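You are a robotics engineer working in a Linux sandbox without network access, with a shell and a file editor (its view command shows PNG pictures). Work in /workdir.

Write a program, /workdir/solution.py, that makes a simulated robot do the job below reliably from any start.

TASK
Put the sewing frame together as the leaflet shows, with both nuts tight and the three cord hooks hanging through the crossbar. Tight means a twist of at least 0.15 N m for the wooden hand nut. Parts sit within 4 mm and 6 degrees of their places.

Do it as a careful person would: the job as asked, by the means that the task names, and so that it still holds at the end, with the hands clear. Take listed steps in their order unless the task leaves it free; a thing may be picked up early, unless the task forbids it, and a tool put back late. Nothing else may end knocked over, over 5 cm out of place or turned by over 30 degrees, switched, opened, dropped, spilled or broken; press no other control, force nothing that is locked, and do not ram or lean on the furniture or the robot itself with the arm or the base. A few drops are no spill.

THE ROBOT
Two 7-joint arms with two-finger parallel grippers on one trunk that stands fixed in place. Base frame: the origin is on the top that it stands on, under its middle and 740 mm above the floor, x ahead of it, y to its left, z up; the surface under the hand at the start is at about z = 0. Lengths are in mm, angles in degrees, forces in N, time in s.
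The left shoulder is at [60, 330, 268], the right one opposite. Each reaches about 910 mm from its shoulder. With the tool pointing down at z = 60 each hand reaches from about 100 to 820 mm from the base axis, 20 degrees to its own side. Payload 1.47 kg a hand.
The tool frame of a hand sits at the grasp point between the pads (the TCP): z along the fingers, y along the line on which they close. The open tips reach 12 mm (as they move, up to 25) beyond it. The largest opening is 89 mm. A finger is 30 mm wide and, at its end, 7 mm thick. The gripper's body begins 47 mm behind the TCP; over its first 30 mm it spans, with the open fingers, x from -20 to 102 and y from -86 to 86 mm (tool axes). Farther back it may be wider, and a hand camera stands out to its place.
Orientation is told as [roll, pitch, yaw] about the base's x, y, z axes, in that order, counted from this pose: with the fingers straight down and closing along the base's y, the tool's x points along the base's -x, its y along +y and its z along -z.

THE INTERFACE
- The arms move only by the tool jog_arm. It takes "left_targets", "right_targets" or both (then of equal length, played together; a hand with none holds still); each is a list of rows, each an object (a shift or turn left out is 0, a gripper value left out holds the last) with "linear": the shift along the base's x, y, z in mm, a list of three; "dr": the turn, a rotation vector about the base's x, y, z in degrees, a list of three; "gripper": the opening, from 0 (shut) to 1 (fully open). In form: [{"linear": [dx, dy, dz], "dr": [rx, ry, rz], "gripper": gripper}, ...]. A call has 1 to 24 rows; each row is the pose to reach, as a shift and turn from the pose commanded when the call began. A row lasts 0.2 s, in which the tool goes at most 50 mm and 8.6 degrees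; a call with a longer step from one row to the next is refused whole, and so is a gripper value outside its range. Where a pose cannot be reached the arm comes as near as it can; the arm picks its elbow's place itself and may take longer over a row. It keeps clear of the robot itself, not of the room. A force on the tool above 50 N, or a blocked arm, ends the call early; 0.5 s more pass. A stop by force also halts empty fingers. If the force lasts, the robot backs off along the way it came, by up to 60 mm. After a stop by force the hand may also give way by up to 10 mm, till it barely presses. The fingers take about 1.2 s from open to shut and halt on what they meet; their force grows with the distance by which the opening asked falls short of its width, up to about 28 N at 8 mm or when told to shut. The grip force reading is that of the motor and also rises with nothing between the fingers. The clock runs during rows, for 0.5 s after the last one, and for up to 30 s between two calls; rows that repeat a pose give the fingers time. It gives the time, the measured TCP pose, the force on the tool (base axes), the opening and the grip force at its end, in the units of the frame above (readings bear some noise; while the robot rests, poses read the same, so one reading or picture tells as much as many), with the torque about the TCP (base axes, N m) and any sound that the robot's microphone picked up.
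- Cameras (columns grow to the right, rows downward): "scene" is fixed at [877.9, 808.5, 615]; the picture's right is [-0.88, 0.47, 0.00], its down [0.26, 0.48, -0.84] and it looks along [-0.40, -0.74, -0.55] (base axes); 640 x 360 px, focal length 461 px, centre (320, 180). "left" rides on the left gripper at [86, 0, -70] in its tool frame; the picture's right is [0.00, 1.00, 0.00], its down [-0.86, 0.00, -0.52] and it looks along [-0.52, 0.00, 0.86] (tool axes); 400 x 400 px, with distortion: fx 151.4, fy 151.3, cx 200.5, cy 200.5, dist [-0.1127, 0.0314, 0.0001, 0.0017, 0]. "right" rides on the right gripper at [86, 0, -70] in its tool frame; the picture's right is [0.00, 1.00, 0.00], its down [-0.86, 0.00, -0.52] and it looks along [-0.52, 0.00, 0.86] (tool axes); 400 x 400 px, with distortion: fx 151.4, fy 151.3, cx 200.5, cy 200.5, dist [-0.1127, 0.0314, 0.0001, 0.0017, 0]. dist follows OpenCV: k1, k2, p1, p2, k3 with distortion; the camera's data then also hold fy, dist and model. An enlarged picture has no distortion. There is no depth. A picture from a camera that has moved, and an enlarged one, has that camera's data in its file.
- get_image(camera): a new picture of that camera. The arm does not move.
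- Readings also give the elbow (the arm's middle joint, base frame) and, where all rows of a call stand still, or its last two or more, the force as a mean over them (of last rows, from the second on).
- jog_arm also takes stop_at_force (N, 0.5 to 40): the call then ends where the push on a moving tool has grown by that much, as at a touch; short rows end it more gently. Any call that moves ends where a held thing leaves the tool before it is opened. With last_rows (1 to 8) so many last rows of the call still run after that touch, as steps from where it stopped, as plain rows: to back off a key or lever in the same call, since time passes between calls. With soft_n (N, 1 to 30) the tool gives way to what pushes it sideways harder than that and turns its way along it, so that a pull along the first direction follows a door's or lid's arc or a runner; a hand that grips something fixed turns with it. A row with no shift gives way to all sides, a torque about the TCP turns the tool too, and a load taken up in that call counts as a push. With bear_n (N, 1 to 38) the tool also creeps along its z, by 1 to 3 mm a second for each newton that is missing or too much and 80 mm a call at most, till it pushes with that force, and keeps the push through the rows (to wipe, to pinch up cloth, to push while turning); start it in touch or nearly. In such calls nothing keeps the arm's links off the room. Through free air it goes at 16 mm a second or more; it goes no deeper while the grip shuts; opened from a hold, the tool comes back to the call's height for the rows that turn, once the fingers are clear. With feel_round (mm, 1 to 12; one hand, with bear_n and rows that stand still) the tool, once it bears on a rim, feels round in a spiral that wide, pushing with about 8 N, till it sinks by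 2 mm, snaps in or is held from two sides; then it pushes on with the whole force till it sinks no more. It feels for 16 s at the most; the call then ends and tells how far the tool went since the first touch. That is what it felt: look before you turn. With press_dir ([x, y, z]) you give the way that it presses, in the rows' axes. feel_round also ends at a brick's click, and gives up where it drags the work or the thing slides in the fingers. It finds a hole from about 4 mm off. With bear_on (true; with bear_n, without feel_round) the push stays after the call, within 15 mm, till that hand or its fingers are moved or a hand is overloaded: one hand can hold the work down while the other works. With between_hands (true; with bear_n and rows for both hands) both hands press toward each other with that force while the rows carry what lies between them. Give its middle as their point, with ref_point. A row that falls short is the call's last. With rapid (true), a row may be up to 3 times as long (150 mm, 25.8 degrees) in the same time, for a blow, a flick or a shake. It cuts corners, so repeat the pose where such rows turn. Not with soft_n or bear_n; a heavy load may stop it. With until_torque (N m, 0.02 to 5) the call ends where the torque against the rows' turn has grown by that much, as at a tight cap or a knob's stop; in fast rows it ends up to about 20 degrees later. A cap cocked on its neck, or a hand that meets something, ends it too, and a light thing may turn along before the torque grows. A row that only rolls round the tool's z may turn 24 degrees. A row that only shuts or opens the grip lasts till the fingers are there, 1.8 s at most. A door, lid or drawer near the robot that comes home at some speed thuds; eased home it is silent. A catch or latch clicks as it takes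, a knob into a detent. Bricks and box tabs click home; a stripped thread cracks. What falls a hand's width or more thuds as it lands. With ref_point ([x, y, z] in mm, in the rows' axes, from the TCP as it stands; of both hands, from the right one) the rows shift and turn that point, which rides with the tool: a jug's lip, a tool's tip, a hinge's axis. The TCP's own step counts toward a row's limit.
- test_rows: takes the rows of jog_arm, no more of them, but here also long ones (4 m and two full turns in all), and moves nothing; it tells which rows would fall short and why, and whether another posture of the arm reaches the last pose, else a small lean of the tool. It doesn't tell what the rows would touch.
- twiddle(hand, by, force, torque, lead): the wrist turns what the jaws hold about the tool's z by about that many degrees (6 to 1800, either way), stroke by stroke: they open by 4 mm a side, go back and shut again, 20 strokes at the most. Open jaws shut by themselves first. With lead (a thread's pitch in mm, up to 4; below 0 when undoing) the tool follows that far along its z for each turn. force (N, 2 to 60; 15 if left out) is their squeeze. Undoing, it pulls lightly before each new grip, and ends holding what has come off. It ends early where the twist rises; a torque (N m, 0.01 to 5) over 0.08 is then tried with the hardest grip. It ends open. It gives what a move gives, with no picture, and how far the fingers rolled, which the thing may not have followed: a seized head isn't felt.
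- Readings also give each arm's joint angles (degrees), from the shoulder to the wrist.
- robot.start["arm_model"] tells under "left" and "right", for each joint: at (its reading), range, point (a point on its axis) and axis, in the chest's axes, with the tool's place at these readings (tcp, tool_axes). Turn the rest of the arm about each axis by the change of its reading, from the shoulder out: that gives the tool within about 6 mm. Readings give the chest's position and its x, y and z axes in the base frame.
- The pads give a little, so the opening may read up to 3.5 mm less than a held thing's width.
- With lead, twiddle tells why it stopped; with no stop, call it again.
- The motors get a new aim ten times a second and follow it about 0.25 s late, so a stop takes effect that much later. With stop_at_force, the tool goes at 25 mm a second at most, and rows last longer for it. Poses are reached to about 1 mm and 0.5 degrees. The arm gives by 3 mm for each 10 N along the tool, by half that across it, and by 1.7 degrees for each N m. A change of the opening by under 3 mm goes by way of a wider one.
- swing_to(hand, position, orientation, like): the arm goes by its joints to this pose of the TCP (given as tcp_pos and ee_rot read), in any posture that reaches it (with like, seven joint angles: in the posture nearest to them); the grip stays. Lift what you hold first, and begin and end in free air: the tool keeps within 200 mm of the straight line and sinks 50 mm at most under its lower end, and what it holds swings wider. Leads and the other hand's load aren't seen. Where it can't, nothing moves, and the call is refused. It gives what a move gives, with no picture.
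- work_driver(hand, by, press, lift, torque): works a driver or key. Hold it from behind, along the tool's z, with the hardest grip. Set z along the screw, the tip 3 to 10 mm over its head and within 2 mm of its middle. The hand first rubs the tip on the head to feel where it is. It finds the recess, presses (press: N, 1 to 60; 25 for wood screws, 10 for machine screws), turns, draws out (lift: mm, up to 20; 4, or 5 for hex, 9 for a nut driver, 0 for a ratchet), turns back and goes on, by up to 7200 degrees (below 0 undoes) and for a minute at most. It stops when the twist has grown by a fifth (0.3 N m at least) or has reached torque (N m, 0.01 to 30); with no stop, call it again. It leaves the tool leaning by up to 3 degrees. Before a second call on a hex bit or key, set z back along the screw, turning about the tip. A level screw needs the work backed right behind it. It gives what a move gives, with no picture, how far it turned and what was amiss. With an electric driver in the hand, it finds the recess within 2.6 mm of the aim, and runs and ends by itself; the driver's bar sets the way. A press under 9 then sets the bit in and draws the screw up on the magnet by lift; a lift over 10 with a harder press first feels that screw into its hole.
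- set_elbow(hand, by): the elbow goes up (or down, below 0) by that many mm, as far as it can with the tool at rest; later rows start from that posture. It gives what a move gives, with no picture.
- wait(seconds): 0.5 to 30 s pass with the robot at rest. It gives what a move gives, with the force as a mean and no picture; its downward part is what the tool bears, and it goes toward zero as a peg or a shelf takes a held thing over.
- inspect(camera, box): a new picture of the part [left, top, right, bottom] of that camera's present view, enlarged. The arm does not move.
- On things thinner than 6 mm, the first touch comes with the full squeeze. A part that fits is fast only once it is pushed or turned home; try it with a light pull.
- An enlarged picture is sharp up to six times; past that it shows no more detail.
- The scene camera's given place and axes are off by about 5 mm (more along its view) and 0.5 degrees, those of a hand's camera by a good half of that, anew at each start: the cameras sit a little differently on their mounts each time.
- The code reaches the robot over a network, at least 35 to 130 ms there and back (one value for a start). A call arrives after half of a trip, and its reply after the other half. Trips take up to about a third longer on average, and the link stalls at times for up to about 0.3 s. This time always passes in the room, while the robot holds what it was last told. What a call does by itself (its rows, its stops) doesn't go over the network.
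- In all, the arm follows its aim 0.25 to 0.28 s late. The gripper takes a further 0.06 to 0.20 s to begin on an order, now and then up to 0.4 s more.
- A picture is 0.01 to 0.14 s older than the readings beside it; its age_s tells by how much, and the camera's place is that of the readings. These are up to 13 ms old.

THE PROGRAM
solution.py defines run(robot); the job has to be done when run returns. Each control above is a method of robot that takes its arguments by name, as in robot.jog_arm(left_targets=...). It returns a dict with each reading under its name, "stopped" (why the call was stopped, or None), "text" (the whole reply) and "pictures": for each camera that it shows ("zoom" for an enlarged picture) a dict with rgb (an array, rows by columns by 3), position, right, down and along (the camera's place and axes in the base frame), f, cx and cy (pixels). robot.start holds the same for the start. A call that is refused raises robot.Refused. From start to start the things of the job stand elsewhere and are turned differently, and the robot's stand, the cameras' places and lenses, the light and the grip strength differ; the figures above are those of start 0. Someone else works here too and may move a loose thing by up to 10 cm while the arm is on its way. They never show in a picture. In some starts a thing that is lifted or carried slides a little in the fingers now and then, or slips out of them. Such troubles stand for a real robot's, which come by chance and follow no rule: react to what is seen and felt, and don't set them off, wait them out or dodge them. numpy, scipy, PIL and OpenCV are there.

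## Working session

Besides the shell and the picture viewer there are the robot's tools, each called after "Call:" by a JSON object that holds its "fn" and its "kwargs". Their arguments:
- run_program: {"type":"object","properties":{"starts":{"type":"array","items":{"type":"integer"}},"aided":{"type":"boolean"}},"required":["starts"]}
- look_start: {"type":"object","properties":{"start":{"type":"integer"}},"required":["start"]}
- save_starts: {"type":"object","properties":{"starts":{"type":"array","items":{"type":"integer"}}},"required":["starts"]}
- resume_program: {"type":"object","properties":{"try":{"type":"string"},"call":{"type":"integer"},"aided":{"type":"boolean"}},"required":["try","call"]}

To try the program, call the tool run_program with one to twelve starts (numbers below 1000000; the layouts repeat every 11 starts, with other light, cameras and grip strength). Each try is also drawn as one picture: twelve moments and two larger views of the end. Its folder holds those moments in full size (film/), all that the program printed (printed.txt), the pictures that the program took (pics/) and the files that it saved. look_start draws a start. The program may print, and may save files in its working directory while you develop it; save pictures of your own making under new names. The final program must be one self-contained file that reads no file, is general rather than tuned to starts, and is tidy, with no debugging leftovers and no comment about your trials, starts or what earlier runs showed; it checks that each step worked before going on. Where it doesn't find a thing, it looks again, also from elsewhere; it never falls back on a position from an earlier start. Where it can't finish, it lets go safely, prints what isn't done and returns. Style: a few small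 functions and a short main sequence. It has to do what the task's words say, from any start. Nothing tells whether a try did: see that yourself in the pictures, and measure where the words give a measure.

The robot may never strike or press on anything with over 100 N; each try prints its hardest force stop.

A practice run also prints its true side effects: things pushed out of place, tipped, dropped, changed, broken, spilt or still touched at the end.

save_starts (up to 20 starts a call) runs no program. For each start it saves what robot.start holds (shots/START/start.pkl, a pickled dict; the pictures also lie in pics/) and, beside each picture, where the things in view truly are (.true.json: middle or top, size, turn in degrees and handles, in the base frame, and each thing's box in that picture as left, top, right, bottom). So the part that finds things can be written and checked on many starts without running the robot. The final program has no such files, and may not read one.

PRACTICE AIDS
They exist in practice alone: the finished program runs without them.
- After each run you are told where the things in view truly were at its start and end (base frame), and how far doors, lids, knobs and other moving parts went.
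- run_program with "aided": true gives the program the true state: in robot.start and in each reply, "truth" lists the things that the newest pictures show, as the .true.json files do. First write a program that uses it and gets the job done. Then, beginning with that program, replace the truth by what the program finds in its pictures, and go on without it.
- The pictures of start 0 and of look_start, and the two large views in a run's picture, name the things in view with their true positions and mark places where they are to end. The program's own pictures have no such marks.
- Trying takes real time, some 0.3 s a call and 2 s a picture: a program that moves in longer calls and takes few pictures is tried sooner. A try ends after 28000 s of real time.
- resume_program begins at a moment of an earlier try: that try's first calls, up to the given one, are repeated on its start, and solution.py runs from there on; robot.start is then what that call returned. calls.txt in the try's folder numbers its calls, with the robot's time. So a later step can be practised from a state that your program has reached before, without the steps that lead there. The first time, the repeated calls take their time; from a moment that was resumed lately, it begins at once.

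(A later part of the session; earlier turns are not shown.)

```bash
cd /workdir/dev; cat p1_vision.py
```

```text
"""Assemble the sewing frame in the leaflet's order, guided by the hand cameras and by touch.

Lengths are in mm and angles in degrees. A pose is a 4 x 4 matrix. A part's own frame has its
origin in the middle of its underside, z up and y along its length.
"""
from contextlib import suppress
from dataclasses import dataclass, field
from itertools import product

import cv2
import numpy as np
from numpy.linalg import inv, norm
from scipy import ndimage, optimize
from scipy.spatial.transform import Rotation

UP = np.array([0.0, 0.0, 1.0])


# ---------------------------------------------------------------- poses

def pose(xyz=(0, 0, 0), yaw=0.0, pitch=0.0, roll=0.0):
    T = np.eye(4)
    T[:3, :3] = Rotation.from_euler("xyz", [roll, pitch, yaw], degrees=True).as_matrix()
    T[:3, 3] = xyz
    return T


def tool_pose(xyz, yaw, pitch=0.0, roll=0.0):
    """A hand's pose from its readings; the fingers point down when pitch and roll are 0."""
    return pose(xyz, yaw, pitch, roll) @ np.diag([-1.0, 1.0, -1.0, 1.0])


def nudged(T, step):
    """T shifted by step[:3] and turned about its origin by step[3:], both in the outer axes."""
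    out = T.copy()
    out[:3, :3] = Rotation.from_rotvec(step[3:], degrees=True).as_matrix() @ T[:3, :3]
    out[:3, 3] += step[:3]
    return out


def step_to(A, B):
    """The step that nudges pose A onto pose B."""
    turn = Rotation.from_matrix(B[:3, :3] @ A[:3, :3].T).as_rotvec(degrees=True)
    return np.r_[B[:3, 3] - A[:3, 3], turn]


def raised(T, height):
    return pose(UP * height) @ T


def placed(T, points):
    return np.asarray(points, float) @ T[:3, :3].T + T[:3, 3]


def yaw_of(T):
    return np.degrees(np.arctan2(-T[0, 1], T[1, 1]))


def wrapped(angle, period=360.0):
    return (angle + period / 2) % period - period / 2


def unit(v):
    return v / np.maximum(norm(v, axis=-1, keepdims=True), 1e-9)


# ---------------------------------------------------------------- edge models of the parts
# A model has one row for each sample of an edge: point, tangent, the normals of the two faces
# that meet there, and a flag for smooth surfaces, which show an edge only as an outline.

def edge(a, b, face, other, smooth=0, gap=3.0):
    a, b = np.array(a, float), np.array(b, float)
    count = max(1, round(norm(b - a) / gap))
    share = (np.arange(count) + 0.5) / count
    rest = np.r_[unit(b - a), face, other, smooth]
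    return np.c_[a + np.outer(share, b - a), np.tile(rest, (count, 1))]


def rectangle(dx, dy, x=0.0, y=0.0):
    return np.array([(1, 1), (-1, 1), (-1, -1), (1, -1)]) * [dx / 2, dy / 2] + [x, y]


def polygon(radius, sides, y=0.0):
    angle = np.arange(sides) * 2 * np.pi / sides
    return radius * np.c_[np.cos(angle), np.sin(angle)] + [0, y]


def circle(radius, y=0.0):
    sides = int(16 + 2 * radius)
    return polygon(radius / np.cos(np.pi / sides), sides, y)


def rim(corners, z, face=UP, gap=3.0):
    """A level outline, between a level face and the walls round it."""
    return np.vstack([edge([*a, z], [*b, z], face, unit(np.r_[b[1] - a[1], a[0] - b[0], 0]), gap=gap)
                      for a, b in zip(corners, np.roll(corners, -1, axis=0))])


def slab(width, length, z, face=UP):
    """The outline of a long block, with its short ends sampled closely."""
    a, b, c, d = np.c_[rectangle(width, length), np.full(4, z)]
    return np.vstack([edge(p, q, face, unit(np.cross(q - p, UP)), gap=norm(q - p) / count)
                      for p, q, count in [(a, b, 10), (b, c, 30), (c, d, 10), (d, a, 30)]])


def hole(corners, z, gap=2.0):
    rows = rim(corners, z, gap=gap)
    rows[:, 9:12] = UP
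    return rows


def ridges(corners, low, high):
    """The upright edges of a prism."""
    walls = rim(corners, 0, gap=np.inf)[:, 9:12]
    return np.vstack([edge([*c, low], [*c, high], walls[i - 1], walls[i]) for i, c in enumerate(corners)])


def flanks(corners, height):
    """The lower and upright edges of a prism."""
    return [rim(corners, 0, -UP, gap=5), ridges(corners, 0, height)]


def tube(a, b, radius, gap=3.0, flare=0.0):
    """A round rod whose axis is square to x, and whose radius grows by `flare` from a to b."""
    side = np.cross(unit(np.subtract(b, a, dtype=float)), [1, 0, 0])
    ring = [c * np.array([1, 0, 0]) + s * side for c, s in polygon(1, 72)]
    return np.vstack([edge(a + radius * ring[i - 1], b + (radius + flare) * ring[i - 1], ring[i - 2] + ring[i - 1],
                           ring[i - 1] + ring[i], 1, gap) for i in range(len(ring))])


def turned(*profile):
    """A piece turned on the lathe, from its heights and radii."""
    walls = [tube(UP * z, UP * top, r, 2.5, end - r) for (z, r), (top, end) in zip(profile, profile[1:])]
    (foot, lower), (head, upper) = profile[0], profile[-1]
    return np.vstack([*walls, rim(circle(lower), foot, -UP), rim(circle(upper), head)])


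def carried(T, rows):
    """A model moved to pose T."""
    return np.c_[placed(T, rows[:, :3]), (rows[:, 3:12].reshape(-1, 3) @ T[:3, :3].T).reshape(-1, 9), rows[:, 12]]


def box(size):
    return np.array(list(product((-0.5, 0.5), (-0.5, 0.5), (0, 1)))) * size


# Colours, as ranges of hue (degrees) and of chroma.
WOOD, BROWN, RED = ((24, 58), (15, 255)), ((5, 62), (8, 110)), ((-10, 23), (25, 255))
BLACK, BRASS = ((-180, 80), (0, 48)), ((34, 66), (25, 255))


@dataclass(eq=False)
class Kind:
    name: str
    size: tuple             # the box round it
    rest: float             # height of its underside where it is laid out
    period: float           # turn after which it looks the same from above, 0 if round
    top: np.ndarray         # level edges that are seen from above
    tint: tuple             # its colour ...
    probes: list            # ... at these points
    sides: list = field(default_factory=list)       # further edges
    hidden: list = field(default_factory=list)      # edges that show once it is out of its holder
    details: list = field(default_factory=list)     # groups of points that deserve a close look
    least: float = 0.5      # the lowest score in a search that is worth a closer fit ...
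    sure: float = 0.45      # ... and the lowest score of that fit that counts as a find
    solid: list = None      # boxes inside it, which hide what lies behind
    holds: "Kind" = None    # what stands or hangs in it ...
    holes: tuple = ()       # ... at these places along its length
    stands: "Kind" = None   # for a part on its side: its kind when it stands ...
    frame: np.ndarray = None    # ... and the pose of that kind's frame in its own

    def __post_init__(self):
        self.solid = self.solid or [box(np.subtract(self.size, 3)) + 1.5 * UP]
        for y in self.holes:
            self.top = np.vstack([self.top, carried(pose((0, y, self.holds.rest - self.rest)), self.holds.top)])
        self.edges = np.vstack([self.top, *self.sides])


BOARD_TOP, BED_TOP = 12.0, 36.0
ROW_X, POST_Y, SLOT_Y = 35.0, 112.0, 50.0       # the bed's row of holes, the crossbar's slots
GROOVE_DEPTH, TENON, SHOULDER, POST_LENGTH, PITCH = 9.0, 28.0, 163.5, 210.0, 1.75
COLLAR_HEIGHT, BAR_HEIGHT, NUT_HEIGHT, HOOK_DROP, HOOK_LENGTH = 11.0, 14.0, 16.0, 49.0, 61.0
HEXAGON = polygon(33.9 / np.sqrt(3), 6)
TENON_CORNERS = np.array([placed(pose(yaw=turn), (8, y, 0))[:2] for turn in range(0, 360, 90) for y in (-6.8, 6.8)])
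HOOK_WIRE = np.array([(0, y, z) for y, z in [(0, 49), (0, 18), (4.6, 13.4), (6.5, 8.6), (4.6, 3.8), (0, 1.8),
                                             (-4.6, 3.8), (-6.5, 8.6)]])
POST_TIP = np.vstack([rim(circle(3.5), POST_LENGTH, gap=1.5), tube((0, 0, 190), (0, 0, 204), 5.7, 1.5)])

BED = Kind("frame bed", (130, 274, BED_TOP), BOARD_TOP, 360,
           np.vstack([rim(rectangle(130, 274), BED_TOP, gap=6),
                      hole(rectangle(12.9, 159.2, ROW_X), BED_TOP, gap=5),
                      *[hole(rectangle(16.4, 16.4, ROW_X, y), BED_TOP) for y in (-POST_Y, POST_Y)]]),
           WOOD, [(x, y, BED_TOP) for x in (-55, -15, 55) for y in (-80, 0, 80)],
           [rim(rectangle(130, 274), 0, -UP, gap=12)], least=0.25, sure=0.33)
STRIP = Kind("fence strip", (12, 158, 22), BOARD_TOP, 180, slab(11.7, 157.4, 22),
             BROWN, [(0, y, 22) for y in (-70, -35, 0, 35, 70)],
             [slab(11.7, 157.4, 0, -UP), ridges(rectangle(11.7, 157.4), 0, 22)])
POST = Kind("upright", (28, 28, POST_LENGTH), 16.0, 0,
            np.vstack([rim(circle(3.5), POST_LENGTH), rim(circle(12), SHOULDER), rim(circle(14), TENON + 6)]),
            WOOD, [(0, 0, z) for z in (50, 80, 110, 140, 170, 200)],
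            [tube((0, 0, 45), (0, 0, 145), 9.5, 5), tube((0, 0, 168), (0, 0, 203), 5.7),
             rim(circle(14), TENON, -UP), rim(circle(12), SHOULDER - 4, -UP), rim(circle(6), POST_LENGTH - 6)],
            hidden=[rim(TENON_CORNERS, 1.1, -UP, gap=0.8), ridges(TENON_CORNERS, 2, 14)],
            details=[box((28, 28, 35)), box((24, 24, 20)) + UP * 155], least=0.25,
            solid=[box((13.4, 13.4, 130)) + UP * 33, box((19.5, 19.5, 4)) + UP * TENON])
COLLAR = Kind("collar", (36, 36, COLLAR_HEIGHT), BOARD_TOP, 0,
              np.vstack([rim(circle(18), COLLAR_HEIGHT), hole(circle(6.5), COLLAR_HEIGHT)]),
              BLACK, [(*p, COLLAR_HEIGHT) for p in polygon(12, 6)], [rim(circle(18), 0, -UP)], least=0.4,
              solid=[box((25, 25, 9)) + UP])
BAR = Kind("crossbar", (26, 262, BAR_HEIGHT), 20.0, 180,
           np.vstack([rim(rectangle(26, 262), BAR_HEIGHT, gap=5),
                      *[hole(circle(6.65, y), BAR_HEIGHT) for y in (-POST_Y, POST_Y)],
                      *[hole(rectangle(6.6, 22.4, 0, y), BAR_HEIGHT, 2.5) for y in (-SLOT_Y, 0, SLOT_Y)]]),
           WOOD, [(0, y, BAR_HEIGHT) for y in (-125, -80, -25, 25, 80, 125)],
           flanks(rectangle(26, 262), BAR_HEIGHT), least=0.35, sure=0.36)
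NUT = Kind("hand nut", (39, 34, NUT_HEIGHT), BOARD_TOP, 60,
           np.vstack([rim(HEXAGON, NUT_HEIGHT, gap=2.5), hole(circle(6.3), NUT_HEIGHT)]),
           RED, [(*p, NUT_HEIGHT) for p in polygon(12, 6)],
           flanks(HEXAGON, NUT_HEIGHT), least=0.35, solid=[box((24, 24, 14)) + UP])
HOOK = Kind("cord hook", (20, 20, HOOK_LENGTH), 27.0, 0, rim(circle(9.8), HOOK_LENGTH),
            BRASS, [(*p, HOOK_LENGTH) for p in polygon(6, 6)],
            [rim(circle(9.8), HOOK_DROP, -UP), tube((0, 0, HOOK_DROP), (0, 0, HOOK_LENGTH), 10, 2)],
            hidden=[tube(a, b, 1.8, 1.5) for a, b in zip(HOOK_WIRE, HOOK_WIRE[1:])], least=0.4,
            solid=[box((13, 13, 10)) + UP * 50])
RACK = Kind("hook rack", (30, 150, 64), BOARD_TOP, 180, slab(30, 150, 64),
            BROWN, [(0, y, 64) for y in (-68, -22, 22, 68)], least=0.35, holds=HOOK, holes=(-45, 0, 45))
STAND = Kind("stand", (44, 140, 32), BOARD_TOP, 180, slab(44, 140, 32),
             BROWN, [(x, y, 32) for x in (-15, 15) for y in (-62, 0, 62)], least=0.25, holds=POST, holes=(-40, 40))


def laid(kind, size, period, frame, edges, rest=BOARD_TOP):
    """A kind of part as it lies on its side."""
    edges = carried(frame, np.vstack(edges))
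    one, two = edges[:, 8] > 0.01, edges[:, 11] > 0.01
    top = edges[np.where(edges[:, 12] > 0, one != two, one | two) & (abs(edges[:, 5]) < 0.6)]
    top[:, 2] = np.round(top[:, 2] / 12) * 12
    side = Kind(kind.name, size, rest, period, top, kind.tint, placed(frame, kind.probes) * (0.5, 0.9, 1),
                least=0.25, sure=0.36, stands=kind, frame=frame)
    side.edges = edges
    return side


LYING_STRIP = laid(STRIP, (22, 158, 12), 180, pose((-11, 0, 5.9), pitch=90), [STRIP.edges])
LYING_BAR = laid(BAR, (14, 262, 26), 180, pose((-7, 0, 13), pitch=90), [BAR.edges], BAR.rest)
LYING_POST = laid(POST, (28, POST_LENGTH, 26), 360, pose((0, -105, 14), roll=-90.5),
                  [turned((0, 9), (TENON, 9)), turned((SHOULDER, 5.7), (204, 5.7), (POST_LENGTH, 3.5)),
                   turned((TENON, 14), (34, 14), (41, 9.5), (151, 9.5), (158, 12), (SHOULDER, 12))])
LYING_HOOKS = [laid(HOOK, (20, HOOK_LENGTH, 22), 360, pose((0, -30, 2), roll=-81) @ pose(yaw=turn),
                    [HOOK.edges, *HOOK.hidden]) for turn in (90, -90)]
LYING = [LYING_STRIP, LYING_POST, *LYING_HOOKS, LYING_BAR]


# ---------------------------------------------------------------- seeing

class View:
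    """A picture. `mount` is the camera's error: a step in its own axes."""

    def __init__(self, picture, mount):
        self.picture, self.mount, self.told = picture, mount, camera_pose(picture)
        self.rgb = picture["rgb"].astype(np.float32)
        self.solids = []    # poses and boxes of what is in the way
        self.own = []       # boxes inside the part that is looked at
        self.blots = np.zeros(self.rgb.shape[:2], np.uint8)

    def camera(self):
        return self.told @ nudged(np.eye(4), self.mount)

    def project(self, points):
        p, local = self.picture, placed(inv(self.camera()), points)
        xy = local[..., :2] / np.maximum(local[..., 2:], 1.0)
        return lens(p, xy) - 0.5

    def scale(self, point):
        """Pixels for each mm at this point."""
        return self.picture["f"] / max(placed(inv(self.camera()), point)[2], 20.0)

    def shows(self, points, solids=()):
        """Which points lie in the picture with nothing known in front of them."""
        uv, eye = self.project(points), self.camera()[:3, 3]
        inside = np.all((uv > 3) & (uv < np.array(self.rgb.shape[1::-1]) - 4), axis=-1)
        inside[inside] = self.blots[tuple(uv[inside].round().astype(int).T[::-1])] == 0
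        for T, corners in [*self.solids, *solids]:
            start = placed(inv(T), eye)
            ray = placed(inv(T), np.asarray(points)[inside]) - start + 1e-6
            a, b = (corners[0] - start) / ray, (corners[-1] - start) / ray
            enter, leave = np.minimum(a, b).max(axis=-1), np.maximum(a, b).min(axis=-1)
            inside[inside] = ~((enter < leave) & (enter < 1) & (leave > 0))
        return inside

    def visible(self, edges, T):
        """The rows of a model that can be seen with the part at pose T."""
        ray = placed(inv(T), self.camera()[:3, 3]) - edges[:, :3]
        one, two = (ray * edges[:, 6:9]).sum(axis=1) > 0, (ray * edges[:, 9:12]).sum(axis=1) > 0
        edges = edges[np.where(edges[:, 12] > 0, one != two, one | two)]
        return edges[self.shows(placed(T, edges[:, :3]), [(T, corners) for corners in self.own])]

    def blot(self, edges, T):
        """Leave the edges of a known part out of account."""
        rows = carried(T, self.visible(edges, T))
        ends = np.stack([self.project(rows[:, :3] + reach * rows[:, 3:6]) for reach in (-3, 3)], axis=1)
        cv2.polylines(self.blots, ends.round().astype(np.int32), False, 1, int(3 * self.scale(T[:3, 3])) + 2)

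    def sample(self, uv, image=None):
        """Values of the picture, or of a map of it, at these pixels."""
        image = self.rgb if image is None else image
        flat = uv.reshape(-1, 2).astype(np.float32)
        grid = np.pad(flat, ((0, -len(flat) % 512 or 512), (0, 0))).reshape(-1, 512, 2)
        values = cv2.remap(image, grid, None, cv2.INTER_LINEAR, borderMode=cv2.BORDER_REPLICATE)
        return values.reshape(-1, image.shape[2])[:len(flat)].reshape(*uv.shape[:-1], -1)


def camera_pose(picture):
    T = pose(picture["position"])
    T[:3, :3] = Rotation.from_matrix(np.c_[picture["right"], picture["down"], picture["along"]]).as_matrix()
    return T


def lens(picture, xy):
    """Pixels for directions x / z, y / z in a camera's axes."""
    if picture.get("dist") is not None:
        k1, k2, p1, p2, k3 = picture["dist"]
        x, y = xy[..., :1], xy[..., 1:]
        r2 = x * x + y * y
        skew = np.concatenate([2 * p1 * x * y + p2 * (r2 + 2 * x * x), p1 * (r2 + 2 * y * y) + 2 * p2 * x * y], -1)
        xy = xy * (1 + r2 * (k1 + r2 * (k2 + r2 * k3))) + skew
    return xy * picture["f"] + [picture["cx"], picture["cy"]]


def edge_field(rgb, blur):
    """Each pixel's edge direction as a doubled angle, of length near 1 on any clear edge."""
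    image = cv2.GaussianBlur(np.log(rgb + 15), (0, 0), blur)
    gx, gy = [cv2.Sobel(image, cv2.CV_32F, dx, 1 - dx) * (blur / 8) for dx in (1, 0)]
    xx, yy, xy = (gx * gx).sum(axis=2), (gy * gy).sum(axis=2), (gx * gy).sum(axis=2)
    return np.dstack([yy - xx, -2 * xy]) / (xx + yy + 0.05 ** 2)[..., None]


def doubled(direction):
    x, y = np.moveaxis(unit(direction), -1, 0)
    return np.stack([x * x - y * y, 2 * x * y], axis=-1)


def trace(view, edges, T, reach):
    """Follow a model's visible edges in the picture, up to `reach` mm from where they are expected.

    Gives the model's points, the pixels found, the normals there and which points showed an edge.
    """
    edges = view.visible(edges, T)
    points = edges[:, :3]
    if not len(points):
        return points, np.zeros((0, 2)), np.zeros((0, 2)), np.zeros(0, bool)
    uv = view.project(placed(T, points))
    along = unit(view.project(placed(T, points + 0.1 * edges[:, 3:6])) - uv)
    across = along[:, ::-1] * [-1, 1]
    band = max(reach * view.scale(placed(T, points.mean(axis=0))), 1.5)
    offsets = np.arange(-band - 3, band + 3.01, 0.25)
    line = uv[:, None] + offsets[:, None] * across[:, None]
    profile = np.mean([view.sample(line + k * along[:, None]) for k in (-1.5, 0, 1.5)], axis=0)
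    slope = norm(ndimage.gaussian_filter1d(profile, 3.5, axis=1, order=1), axis=2) * 4
    strength = slope / (2.0 + 0.015 * profile.mean(axis=2))
    peak = (slope == ndimage.maximum_filter1d(slope, 7, axis=1)) & (abs(offsets) <= band) & (strength > 0.8)
    merit = peak * strength / (strength + 3) * np.exp(-(offsets / band) ** 2)
    return points, uv + offsets[merit.argmax(axis=1), None] * across, across, merit.max(axis=1) > 0


def misses(view, T, traced):
    points, found, across, seen = traced
    return ((view.project(placed(T, points[seen])) - found[seen]) * across[seen]).sum(axis=1)


def agreement(views, edges, T):
    """The share of a model's visible edges that the pictures bear out."""
    seen = np.concatenate([trace(view, edges, T, 0.4)[3] for view in views])
    return seen.sum() / max(len(seen), 15)


def refine(views, edges, T, spread, reaches=(2.5, 1.2, 0.6, 0.4), axes=np.eye(4)):
    """Fit a model's pose to the pictures; `spread` is how far each step in `axes` may plausibly go."""
    spread, start = np.array(spread, float), inv(axes) @ T
    free, step = spread > 0, np.zeros(6)

    def moved(values):
        step[free] = values
        return axes @ nudged(start, step)

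    def errors(values):
        at = moved(values)
        return np.concatenate([misses(view, at, t) for view, t in zip(views, traces)] + [3 * values / spread[free]])

    for reach in reaches:
        traces = [trace(view, edges, T, reach) for view in views]
        T = moved(optimize.least_squares(errors, step[free], loss="soft_l1", f_scale=0.5, max_nfev=12).x)
    return T


def match(views, edges, poses, blur):
    """How well a model's edges, blurred by so many mm, lie along the pictures' at each of some nearby poses."""
    poses, total, count = np.array(poses), np.zeros(len(poses)), 0
    middle = poses[len(poses) // 2]
    for view in views:
        rows = view.visible(edges, middle)
        if not len(rows):
            continue
        rows = rows[::len(rows) // 150 + 1]
        strokes = edge_field(view.rgb, max(1.0, blur * view.scale(placed(middle, rows[:, :3].mean(axis=0)))))
        uv, ahead = [view.project(np.einsum("nij,kj->nki", poses[:, :3, :3], p) + poses[:, None, :3, 3])
                     for p in (rows[:, :3], rows[:, :3] + 0.1 * rows[:, 3:6])]
        total += (view.sample(uv, strokes) * doubled(ahead - uv)).sum(axis=(1, 2))
        count += len(rows)
    return total / max(count, 15)


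def best_of(views, edges, poses, blur=1.0):
    scores = match(views, edges, poses, blur)
    return poses[np.argmax(scores) if scores.any() else len(poses) // 2]


def settle(views, kind, T):
    """Fit a part that may be tilted or at another height, by drawing poses ever closer round the best ones."""
    rng, middle, rolls = np.random.default_rng(0), pose(UP * kind.size[2] / 2), kind.period < 360
    ray = unit(placed(T, middle[:3, 3]) - views[0].camera()[:3, 3])

    def moved(step):
        return pose(ray * step[6]) @ T @ nudged(middle, step[:6]) @ inv(middle)

    mean, spread = np.zeros(7), np.diag(np.r_[1.5 + 0.04 * np.array(kind.size), 6, 6 * rolls, 6, 12] ** 2)
    for blur in np.geomspace(2.5, 0.6, 12):
        steps = rng.multivariate_normal(mean, spread, 200)
        best = steps[np.argsort(-match(views, kind.edges, [moved(step) for step in steps], blur))[:20]]
        mean, spread = best.mean(axis=0), 0.4 * spread + 0.6 * np.cov(best.T)
    return refine(views, kind.edges, moved(mean), (3, 3, 3, 2, 2 * rolls, 2), (1.2, 0.7, 0.4), T)


def has_tint(view, kind, T):
    points = placed(T, kind.probes)
    rgb = view.sample(view.project(points))[view.shows(points)]
    (low, high), (pale, vivid) = kind.tint
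    chroma = np.ptp(rgb, axis=1)
    hue = np.degrees(np.arctan2(np.sqrt(3) * (rgb[:, 1] - rgb[:, 2]), rgb @ (2, -1, -1))) * (chroma > 7)
    return len(rgb) > 1 and np.mean((low <= hue) & (hue <= high) & (pale <= chroma) & (chroma <= vivid)) >= 0.5


def has_ends(views, kind, T):
    """Whether the ends of a strip or bar show, since any long edge may pass for its sides."""
    ends = kind.edges[abs(kind.edges[:, 1]) > kind.size[1] / 2 - 1]
    return kind.period != 180 or match(views, ends, [T], 0.4)[0] > 0.35


def wire_turn(view, T):
    """How far a hook is turned against pose T: the turn at which its bent wire best covers what looks like brass."""
    middle, cell = view.project(placed(T, UP * 15)), view.scale(T[:3, 3]) / 8
    ticks = np.arange(-208, 208) * cell
    red, green, blue = np.moveaxis(view.sample(middle + np.dstack(np.meshgrid(ticks, ticks))), -1, 0)
    yellow = (np.minimum(red, green) - blue) / (red + 10)
    brass = np.clip(5 * (yellow - 0.76 * np.percentile(yellow, 96)), -1, 1)
    brass[ndimage.grey_opening(brass, (20, 72)) > 0] = 0        # the head tells nothing

    def cover(turn):
        wire = (view.project(placed(T @ pose(yaw=turn), HOOK_WIRE)) - middle) / cell + 136
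        stamp = cv2.polylines(np.zeros((272, 272), np.float32), [(16 * wire).astype(np.int32)], False, 1, 30, shift=4)
        return cv2.matchTemplate(brass, stamp, cv2.TM_CCORR).max()
    return max(range(-120, 121, 2), key=cover)


def sweep(view, kind, z, centre, half, cell=1.5):
    """Likely poses of a kind of part, standing level at height z within a square, the best first."""
    ticks = np.arange(-half, half + cell, cell)
    xs, ys = np.meshgrid(centre[0] + ticks, centre[1] + ticks)
    fields = {}
    for level in np.unique(kind.top[:, 2]):
        points = np.dstack([xs, ys, np.full_like(xs, z + level)])
        smooth = cv2.GaussianBlur(view.rgb, (0, 0), max(0.3, 0.4 * cell * view.scale([*centre[:2], z + level])))
        fields[level] = edge_field(view.sample(view.project(points), smooth), 0.9) * view.shows(points)[..., None]
    radius = int(norm(kind.top[:, :2], axis=1).max() / cell) + 2
    turns = np.arange(0, kind.period, 120 / radius) if kind.period else [0.0]
    best, best_turn = np.full(xs.shape, -1.0), np.zeros(xs.shape)
    for turn in turns:
        score = 0.0
        for level, strokes in fields.items():
            rows, spin = kind.top[kind.top[:, 2] == level], pose(yaw=turn)
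            column, row = np.round(placed(spin, rows[:, :3])[:, :2] / cell + radius).astype(int).T
            stamp = np.zeros((2 * radius + 1, 2 * radius + 1, 2), np.float32)
            np.add.at(stamp, (row, column), doubled(placed(spin, rows[:, 3:6])[:, :2]) / len(kind.top))
            for c in (0, 1):
                score = score + cv2.filter2D(strokes[..., c].copy(), -1, stamp[..., c].copy(),
                                             borderType=cv2.BORDER_CONSTANT)
        best_turn[score > best] = turn
        best = np.maximum(best, score)
    peaks = np.argwhere((best == ndimage.maximum_filter(best, 9)) & (best > 0.25))
    peaks = sorted(map(tuple, peaks), key=lambda at: -best[at])
    return [(best[at], pose([xs[at], ys[at], z], best_turn[at])) for at in peaks[:25]]
```

```bash
cd /workdir/dev; cat p2_hand.py
```

```text
# ---------------------------------------------------------------- the hands

FULL_OPENING, TIP = 89.0, 25.0      # the fingertips reach up to TIP beyond the tool's origin
ARM_SPAN = 640.0                    # from the shoulder to the wrist, with the elbow a little bent
NEAREST = 280.0                     # a fallen part is not picked up nearer to the trunk than this


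class Trouble(Exception):
    """A step went wrong; it may be tried again."""


class Hand:
    """One arm with its camera. Its pose is taken from the camera's, which reads more truly."""

    def __init__(self, robot, side):
        self.robot, self.side, self.sign = robot, side, 1 if side == "left" else -1
        self.reply, self.mount, self.bias = robot.start, np.zeros(6), np.zeros(6)
        self.optics = robot.start["pictures"][side]
        self.carriers = [inv(self.reading()) @ camera_pose(self.optics)]
        self.aim = self.reading()
        self.part = self.grasp = None       # what it holds, and that part's pose in the tool's frame
        self.hold_width = 0.0

    def __getitem__(self, name):
        return self.reply[f"{self.side}_{name}"]

    def call(self, control, **arguments):
        try:
            self.reply = getattr(self.robot, control)(**arguments)
        except self.robot.Refused as refusal:
            raise Trouble(f"the robot refused: {refusal}") from refusal
        return self.reply["stopped"]

    def reading(self):
        return tool_pose(self["tcp_pos"], *self["ee_rot"][::-1])

    def pose(self):
        return nudged(self.reading(), self.bias)

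    def yaw(self):
        """The hand's yaw, counted on from 180 the way its wrist has turned."""
        joints = self["joint angles"]
        rough = 180 + self.sign * (joints[6] - joints[0] - joints[2])
        return rough + wrapped(yaw_of(self.pose()) - rough)

    def carrier(self):
        """The camera's told pose in the tool's frame."""
        return nudged(self.carriers[0], np.mean([step_to(self.carriers[0], c) for c in self.carriers], axis=0))

    def solids(self):
        """Boxes that stand for the fingers, their links and the gripper's body."""
        half = self["width"] / 2
        boxes = [box((30, 14, 50)) + (0, s * (half + 7), -25) for s in (-1, 1)]
        boxes += [box((40, 41, 35)) + (0, s * (half + 24.5), -47) for s in (-1, 1)]
        return [(self.pose(), corners) for corners in [*boxes, box((70, 130, 250)) - UP * 304]]

    def look(self, points, margin=10.0):
        """An enlarged picture of these points and a margin round them."""
        wide = View(self.optics, self.mount)
        wide.told = self.pose() @ self.carrier()
        uv, size = wide.project(np.array(points)), len(wide.rgb)
        half = np.ptp(uv, axis=0).max() / 2 + margin * wide.scale(np.mean(points, axis=0))
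        half = np.clip(half, 0.06 * size, size / 2)
        middle = np.clip((uv.min(axis=0) + uv.max(axis=0)) / 2, half, size - half)
        frame = [int(v) for v in (*(middle - half), *(middle + half))]
        view = View(self.robot.inspect(camera=self.side, box=frame)["pictures"]["zoom"], self.mount)
        self.bias = step_to(self.reading(), view.told @ inv(self.carrier()))
        view.solids = self.solids()
        return view

    def reach(self, xyz):
        """How far the wrist is from the shoulder with the fingers pointing down at xyz."""
        return np.hypot(np.hypot(xyz[0] - 60, xyz[1] - 330 * self.sign) - 76, xyz[2] - 21)

    def slanted(self, xyz, yaw):
        """A pose with the fingers pointing half down and half toward the other hand."""
        return pose(xyz, roll=-45 * self.sign) @ tool_pose((0, 0, 0), yaw)

    def swing(self, xyz):
        """Go by the joints to the elbow-up posture, camera on the far side, shoulder turned from the leaflet."""
        bearing = np.degrees(np.arctan2(330 - xyz[1] * self.sign, xyz[0] - 60))
        self.call("swing_to", hand=self.side, position=[float(v) for v in xyz], orientation=[0, 0, 180],
                  like=[bearing + 30, -25, -25, 120, -10, 85, bearing])
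        self.aim = self.pose()

    def follow(self, poses, pace=30.0, **options):
        """Move through poses at so many mm a row; tells why it stopped early, if it did."""
        rows, last = [], self.aim
        for T in poses:
            step = step_to(last, T)
            spins = norm(step[:5]) + norm(T[:2, 2]) < 1e-6 and not self.part
            count = int(max(norm(step[:3]) / pace, norm(step[3:]) / (21 if spins else 7.5))) + 1
            rows += [nudged(last, step * (i + 1) / count) for i in range(count)]
            last = T
        rows.append(last)
        for first in range(0, len(rows), 24):
            steps = [step_to(self.aim, T).round(3) for T in rows[first:first + 24]]
            targets = [{"linear": s[:3].tolist(), "dr": s[3:].tolist()} for s in steps]
            stopped = self.call("jog_arm", **{f"{self.side}_targets": targets}, **options)
            if stopped:
                way, gone = unit(steps[-1][:3]), step_to(self.aim, self.pose())
                self.aim = pose(way * (way @ gone[:3])) @ self.aim if "stop_at_force" in options else self.pose()
                return stopped
            self.aim = rows[first:first + 24][-1]
        return None

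    def go(self, *poses, **options):
        """Move through free air."""
        stopped = self.follow(poses, **options)
        self.check_hold()
        off = step_to(self.aim, self.pose())
        if stopped or norm(off[:3]) > 8:
            self.aim = self.pose()
            raise Trouble(f"the {self.side} hand did not get there: {stopped}")
        self.aim = nudged(self.aim, off * [0.3, 0.3, 0.3, 0, 0, 0])

    def shift(self, by, **options):
        self.go(pose(by) @ self.aim, **options)

    def rise(self, height):
        """Go straight up to this height from wherever the hand has stopped."""
        for _ in range(3):
            self.aim = self.pose()
            if not self.follow([raised(self.aim, max(height - self.aim[2, 3], 0))]):
                break
        self.aim = self.pose()

    def press(self, by, force, pace=2.0):
        """Move gently until the push has grown by `force`; tells whether it met something."""
        stopped = self.follow([pose(by) @ self.aim], pace, stop_at_force=force)
        self.check_hold()
        return stopped is not None

    def steer(self, point, goal, within):
        """Bring a point of the tool's frame over a goal as closely as the arm's small steps allow."""
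        for gain in (1.0, 0.7, 0.6, 0.6, 0.6):
            miss = goal - placed(self.pose(), point)
            if norm(miss[:2]) < within and abs(miss[2]) < 1.5:
                return
            self.follow([pose(gain * miss) @ self.aim])
            self.check_hold()

    def set_fingers(self, opening):
        self.call("jog_arm", **{f"{self.side}_targets": [{"gripper": min(opening / FULL_OPENING, 1.0)}]})

    def check_hold(self):
        if self.part and self["width"] < max(self.hold_width - 4, self.hold_width / 2):
            part, self.part = self.part, None
            part.pose, part.lost = self.pose() @ self.grasp, True
            self.set_fingers(50)
            raise Trouble(f"the {part.kind.name} slipped out of the fingers")

    def let_go(self):
        self.part = None
        self.set_fingers(self["width"] + 16)

    def outline(self, opening=None):
        """Points on the hand, up to the wrist, and on what it holds, in the tool's frame."""
        half = (self["width"] if opening is None else opening) / 2
        points = [(x, s * y, z) for s in (-1, 1) for xs, y, z in
                  [((-15, 0, 15), half, TIP), ((-15, 0, 15), half + 9, TIP), ((-15, 15), half + 18, 5),
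                   ((-18, 18), half + 42, -22), ((-35, 0, 35), 20, -47), ((-35, 0, 35), 50, -47),
                   ((55, 80, 102), 20, -50), ((-45, -60), 18, -75), ((-60,), 18, -120), ((0,), 60, -150)] for x in xs]
        points += [(*point, -170) for point in polygon(45, 12)]
        if self.part:
            points += list(placed(self.grasp, self.part.filling()))
        return np.array(points, float)
```

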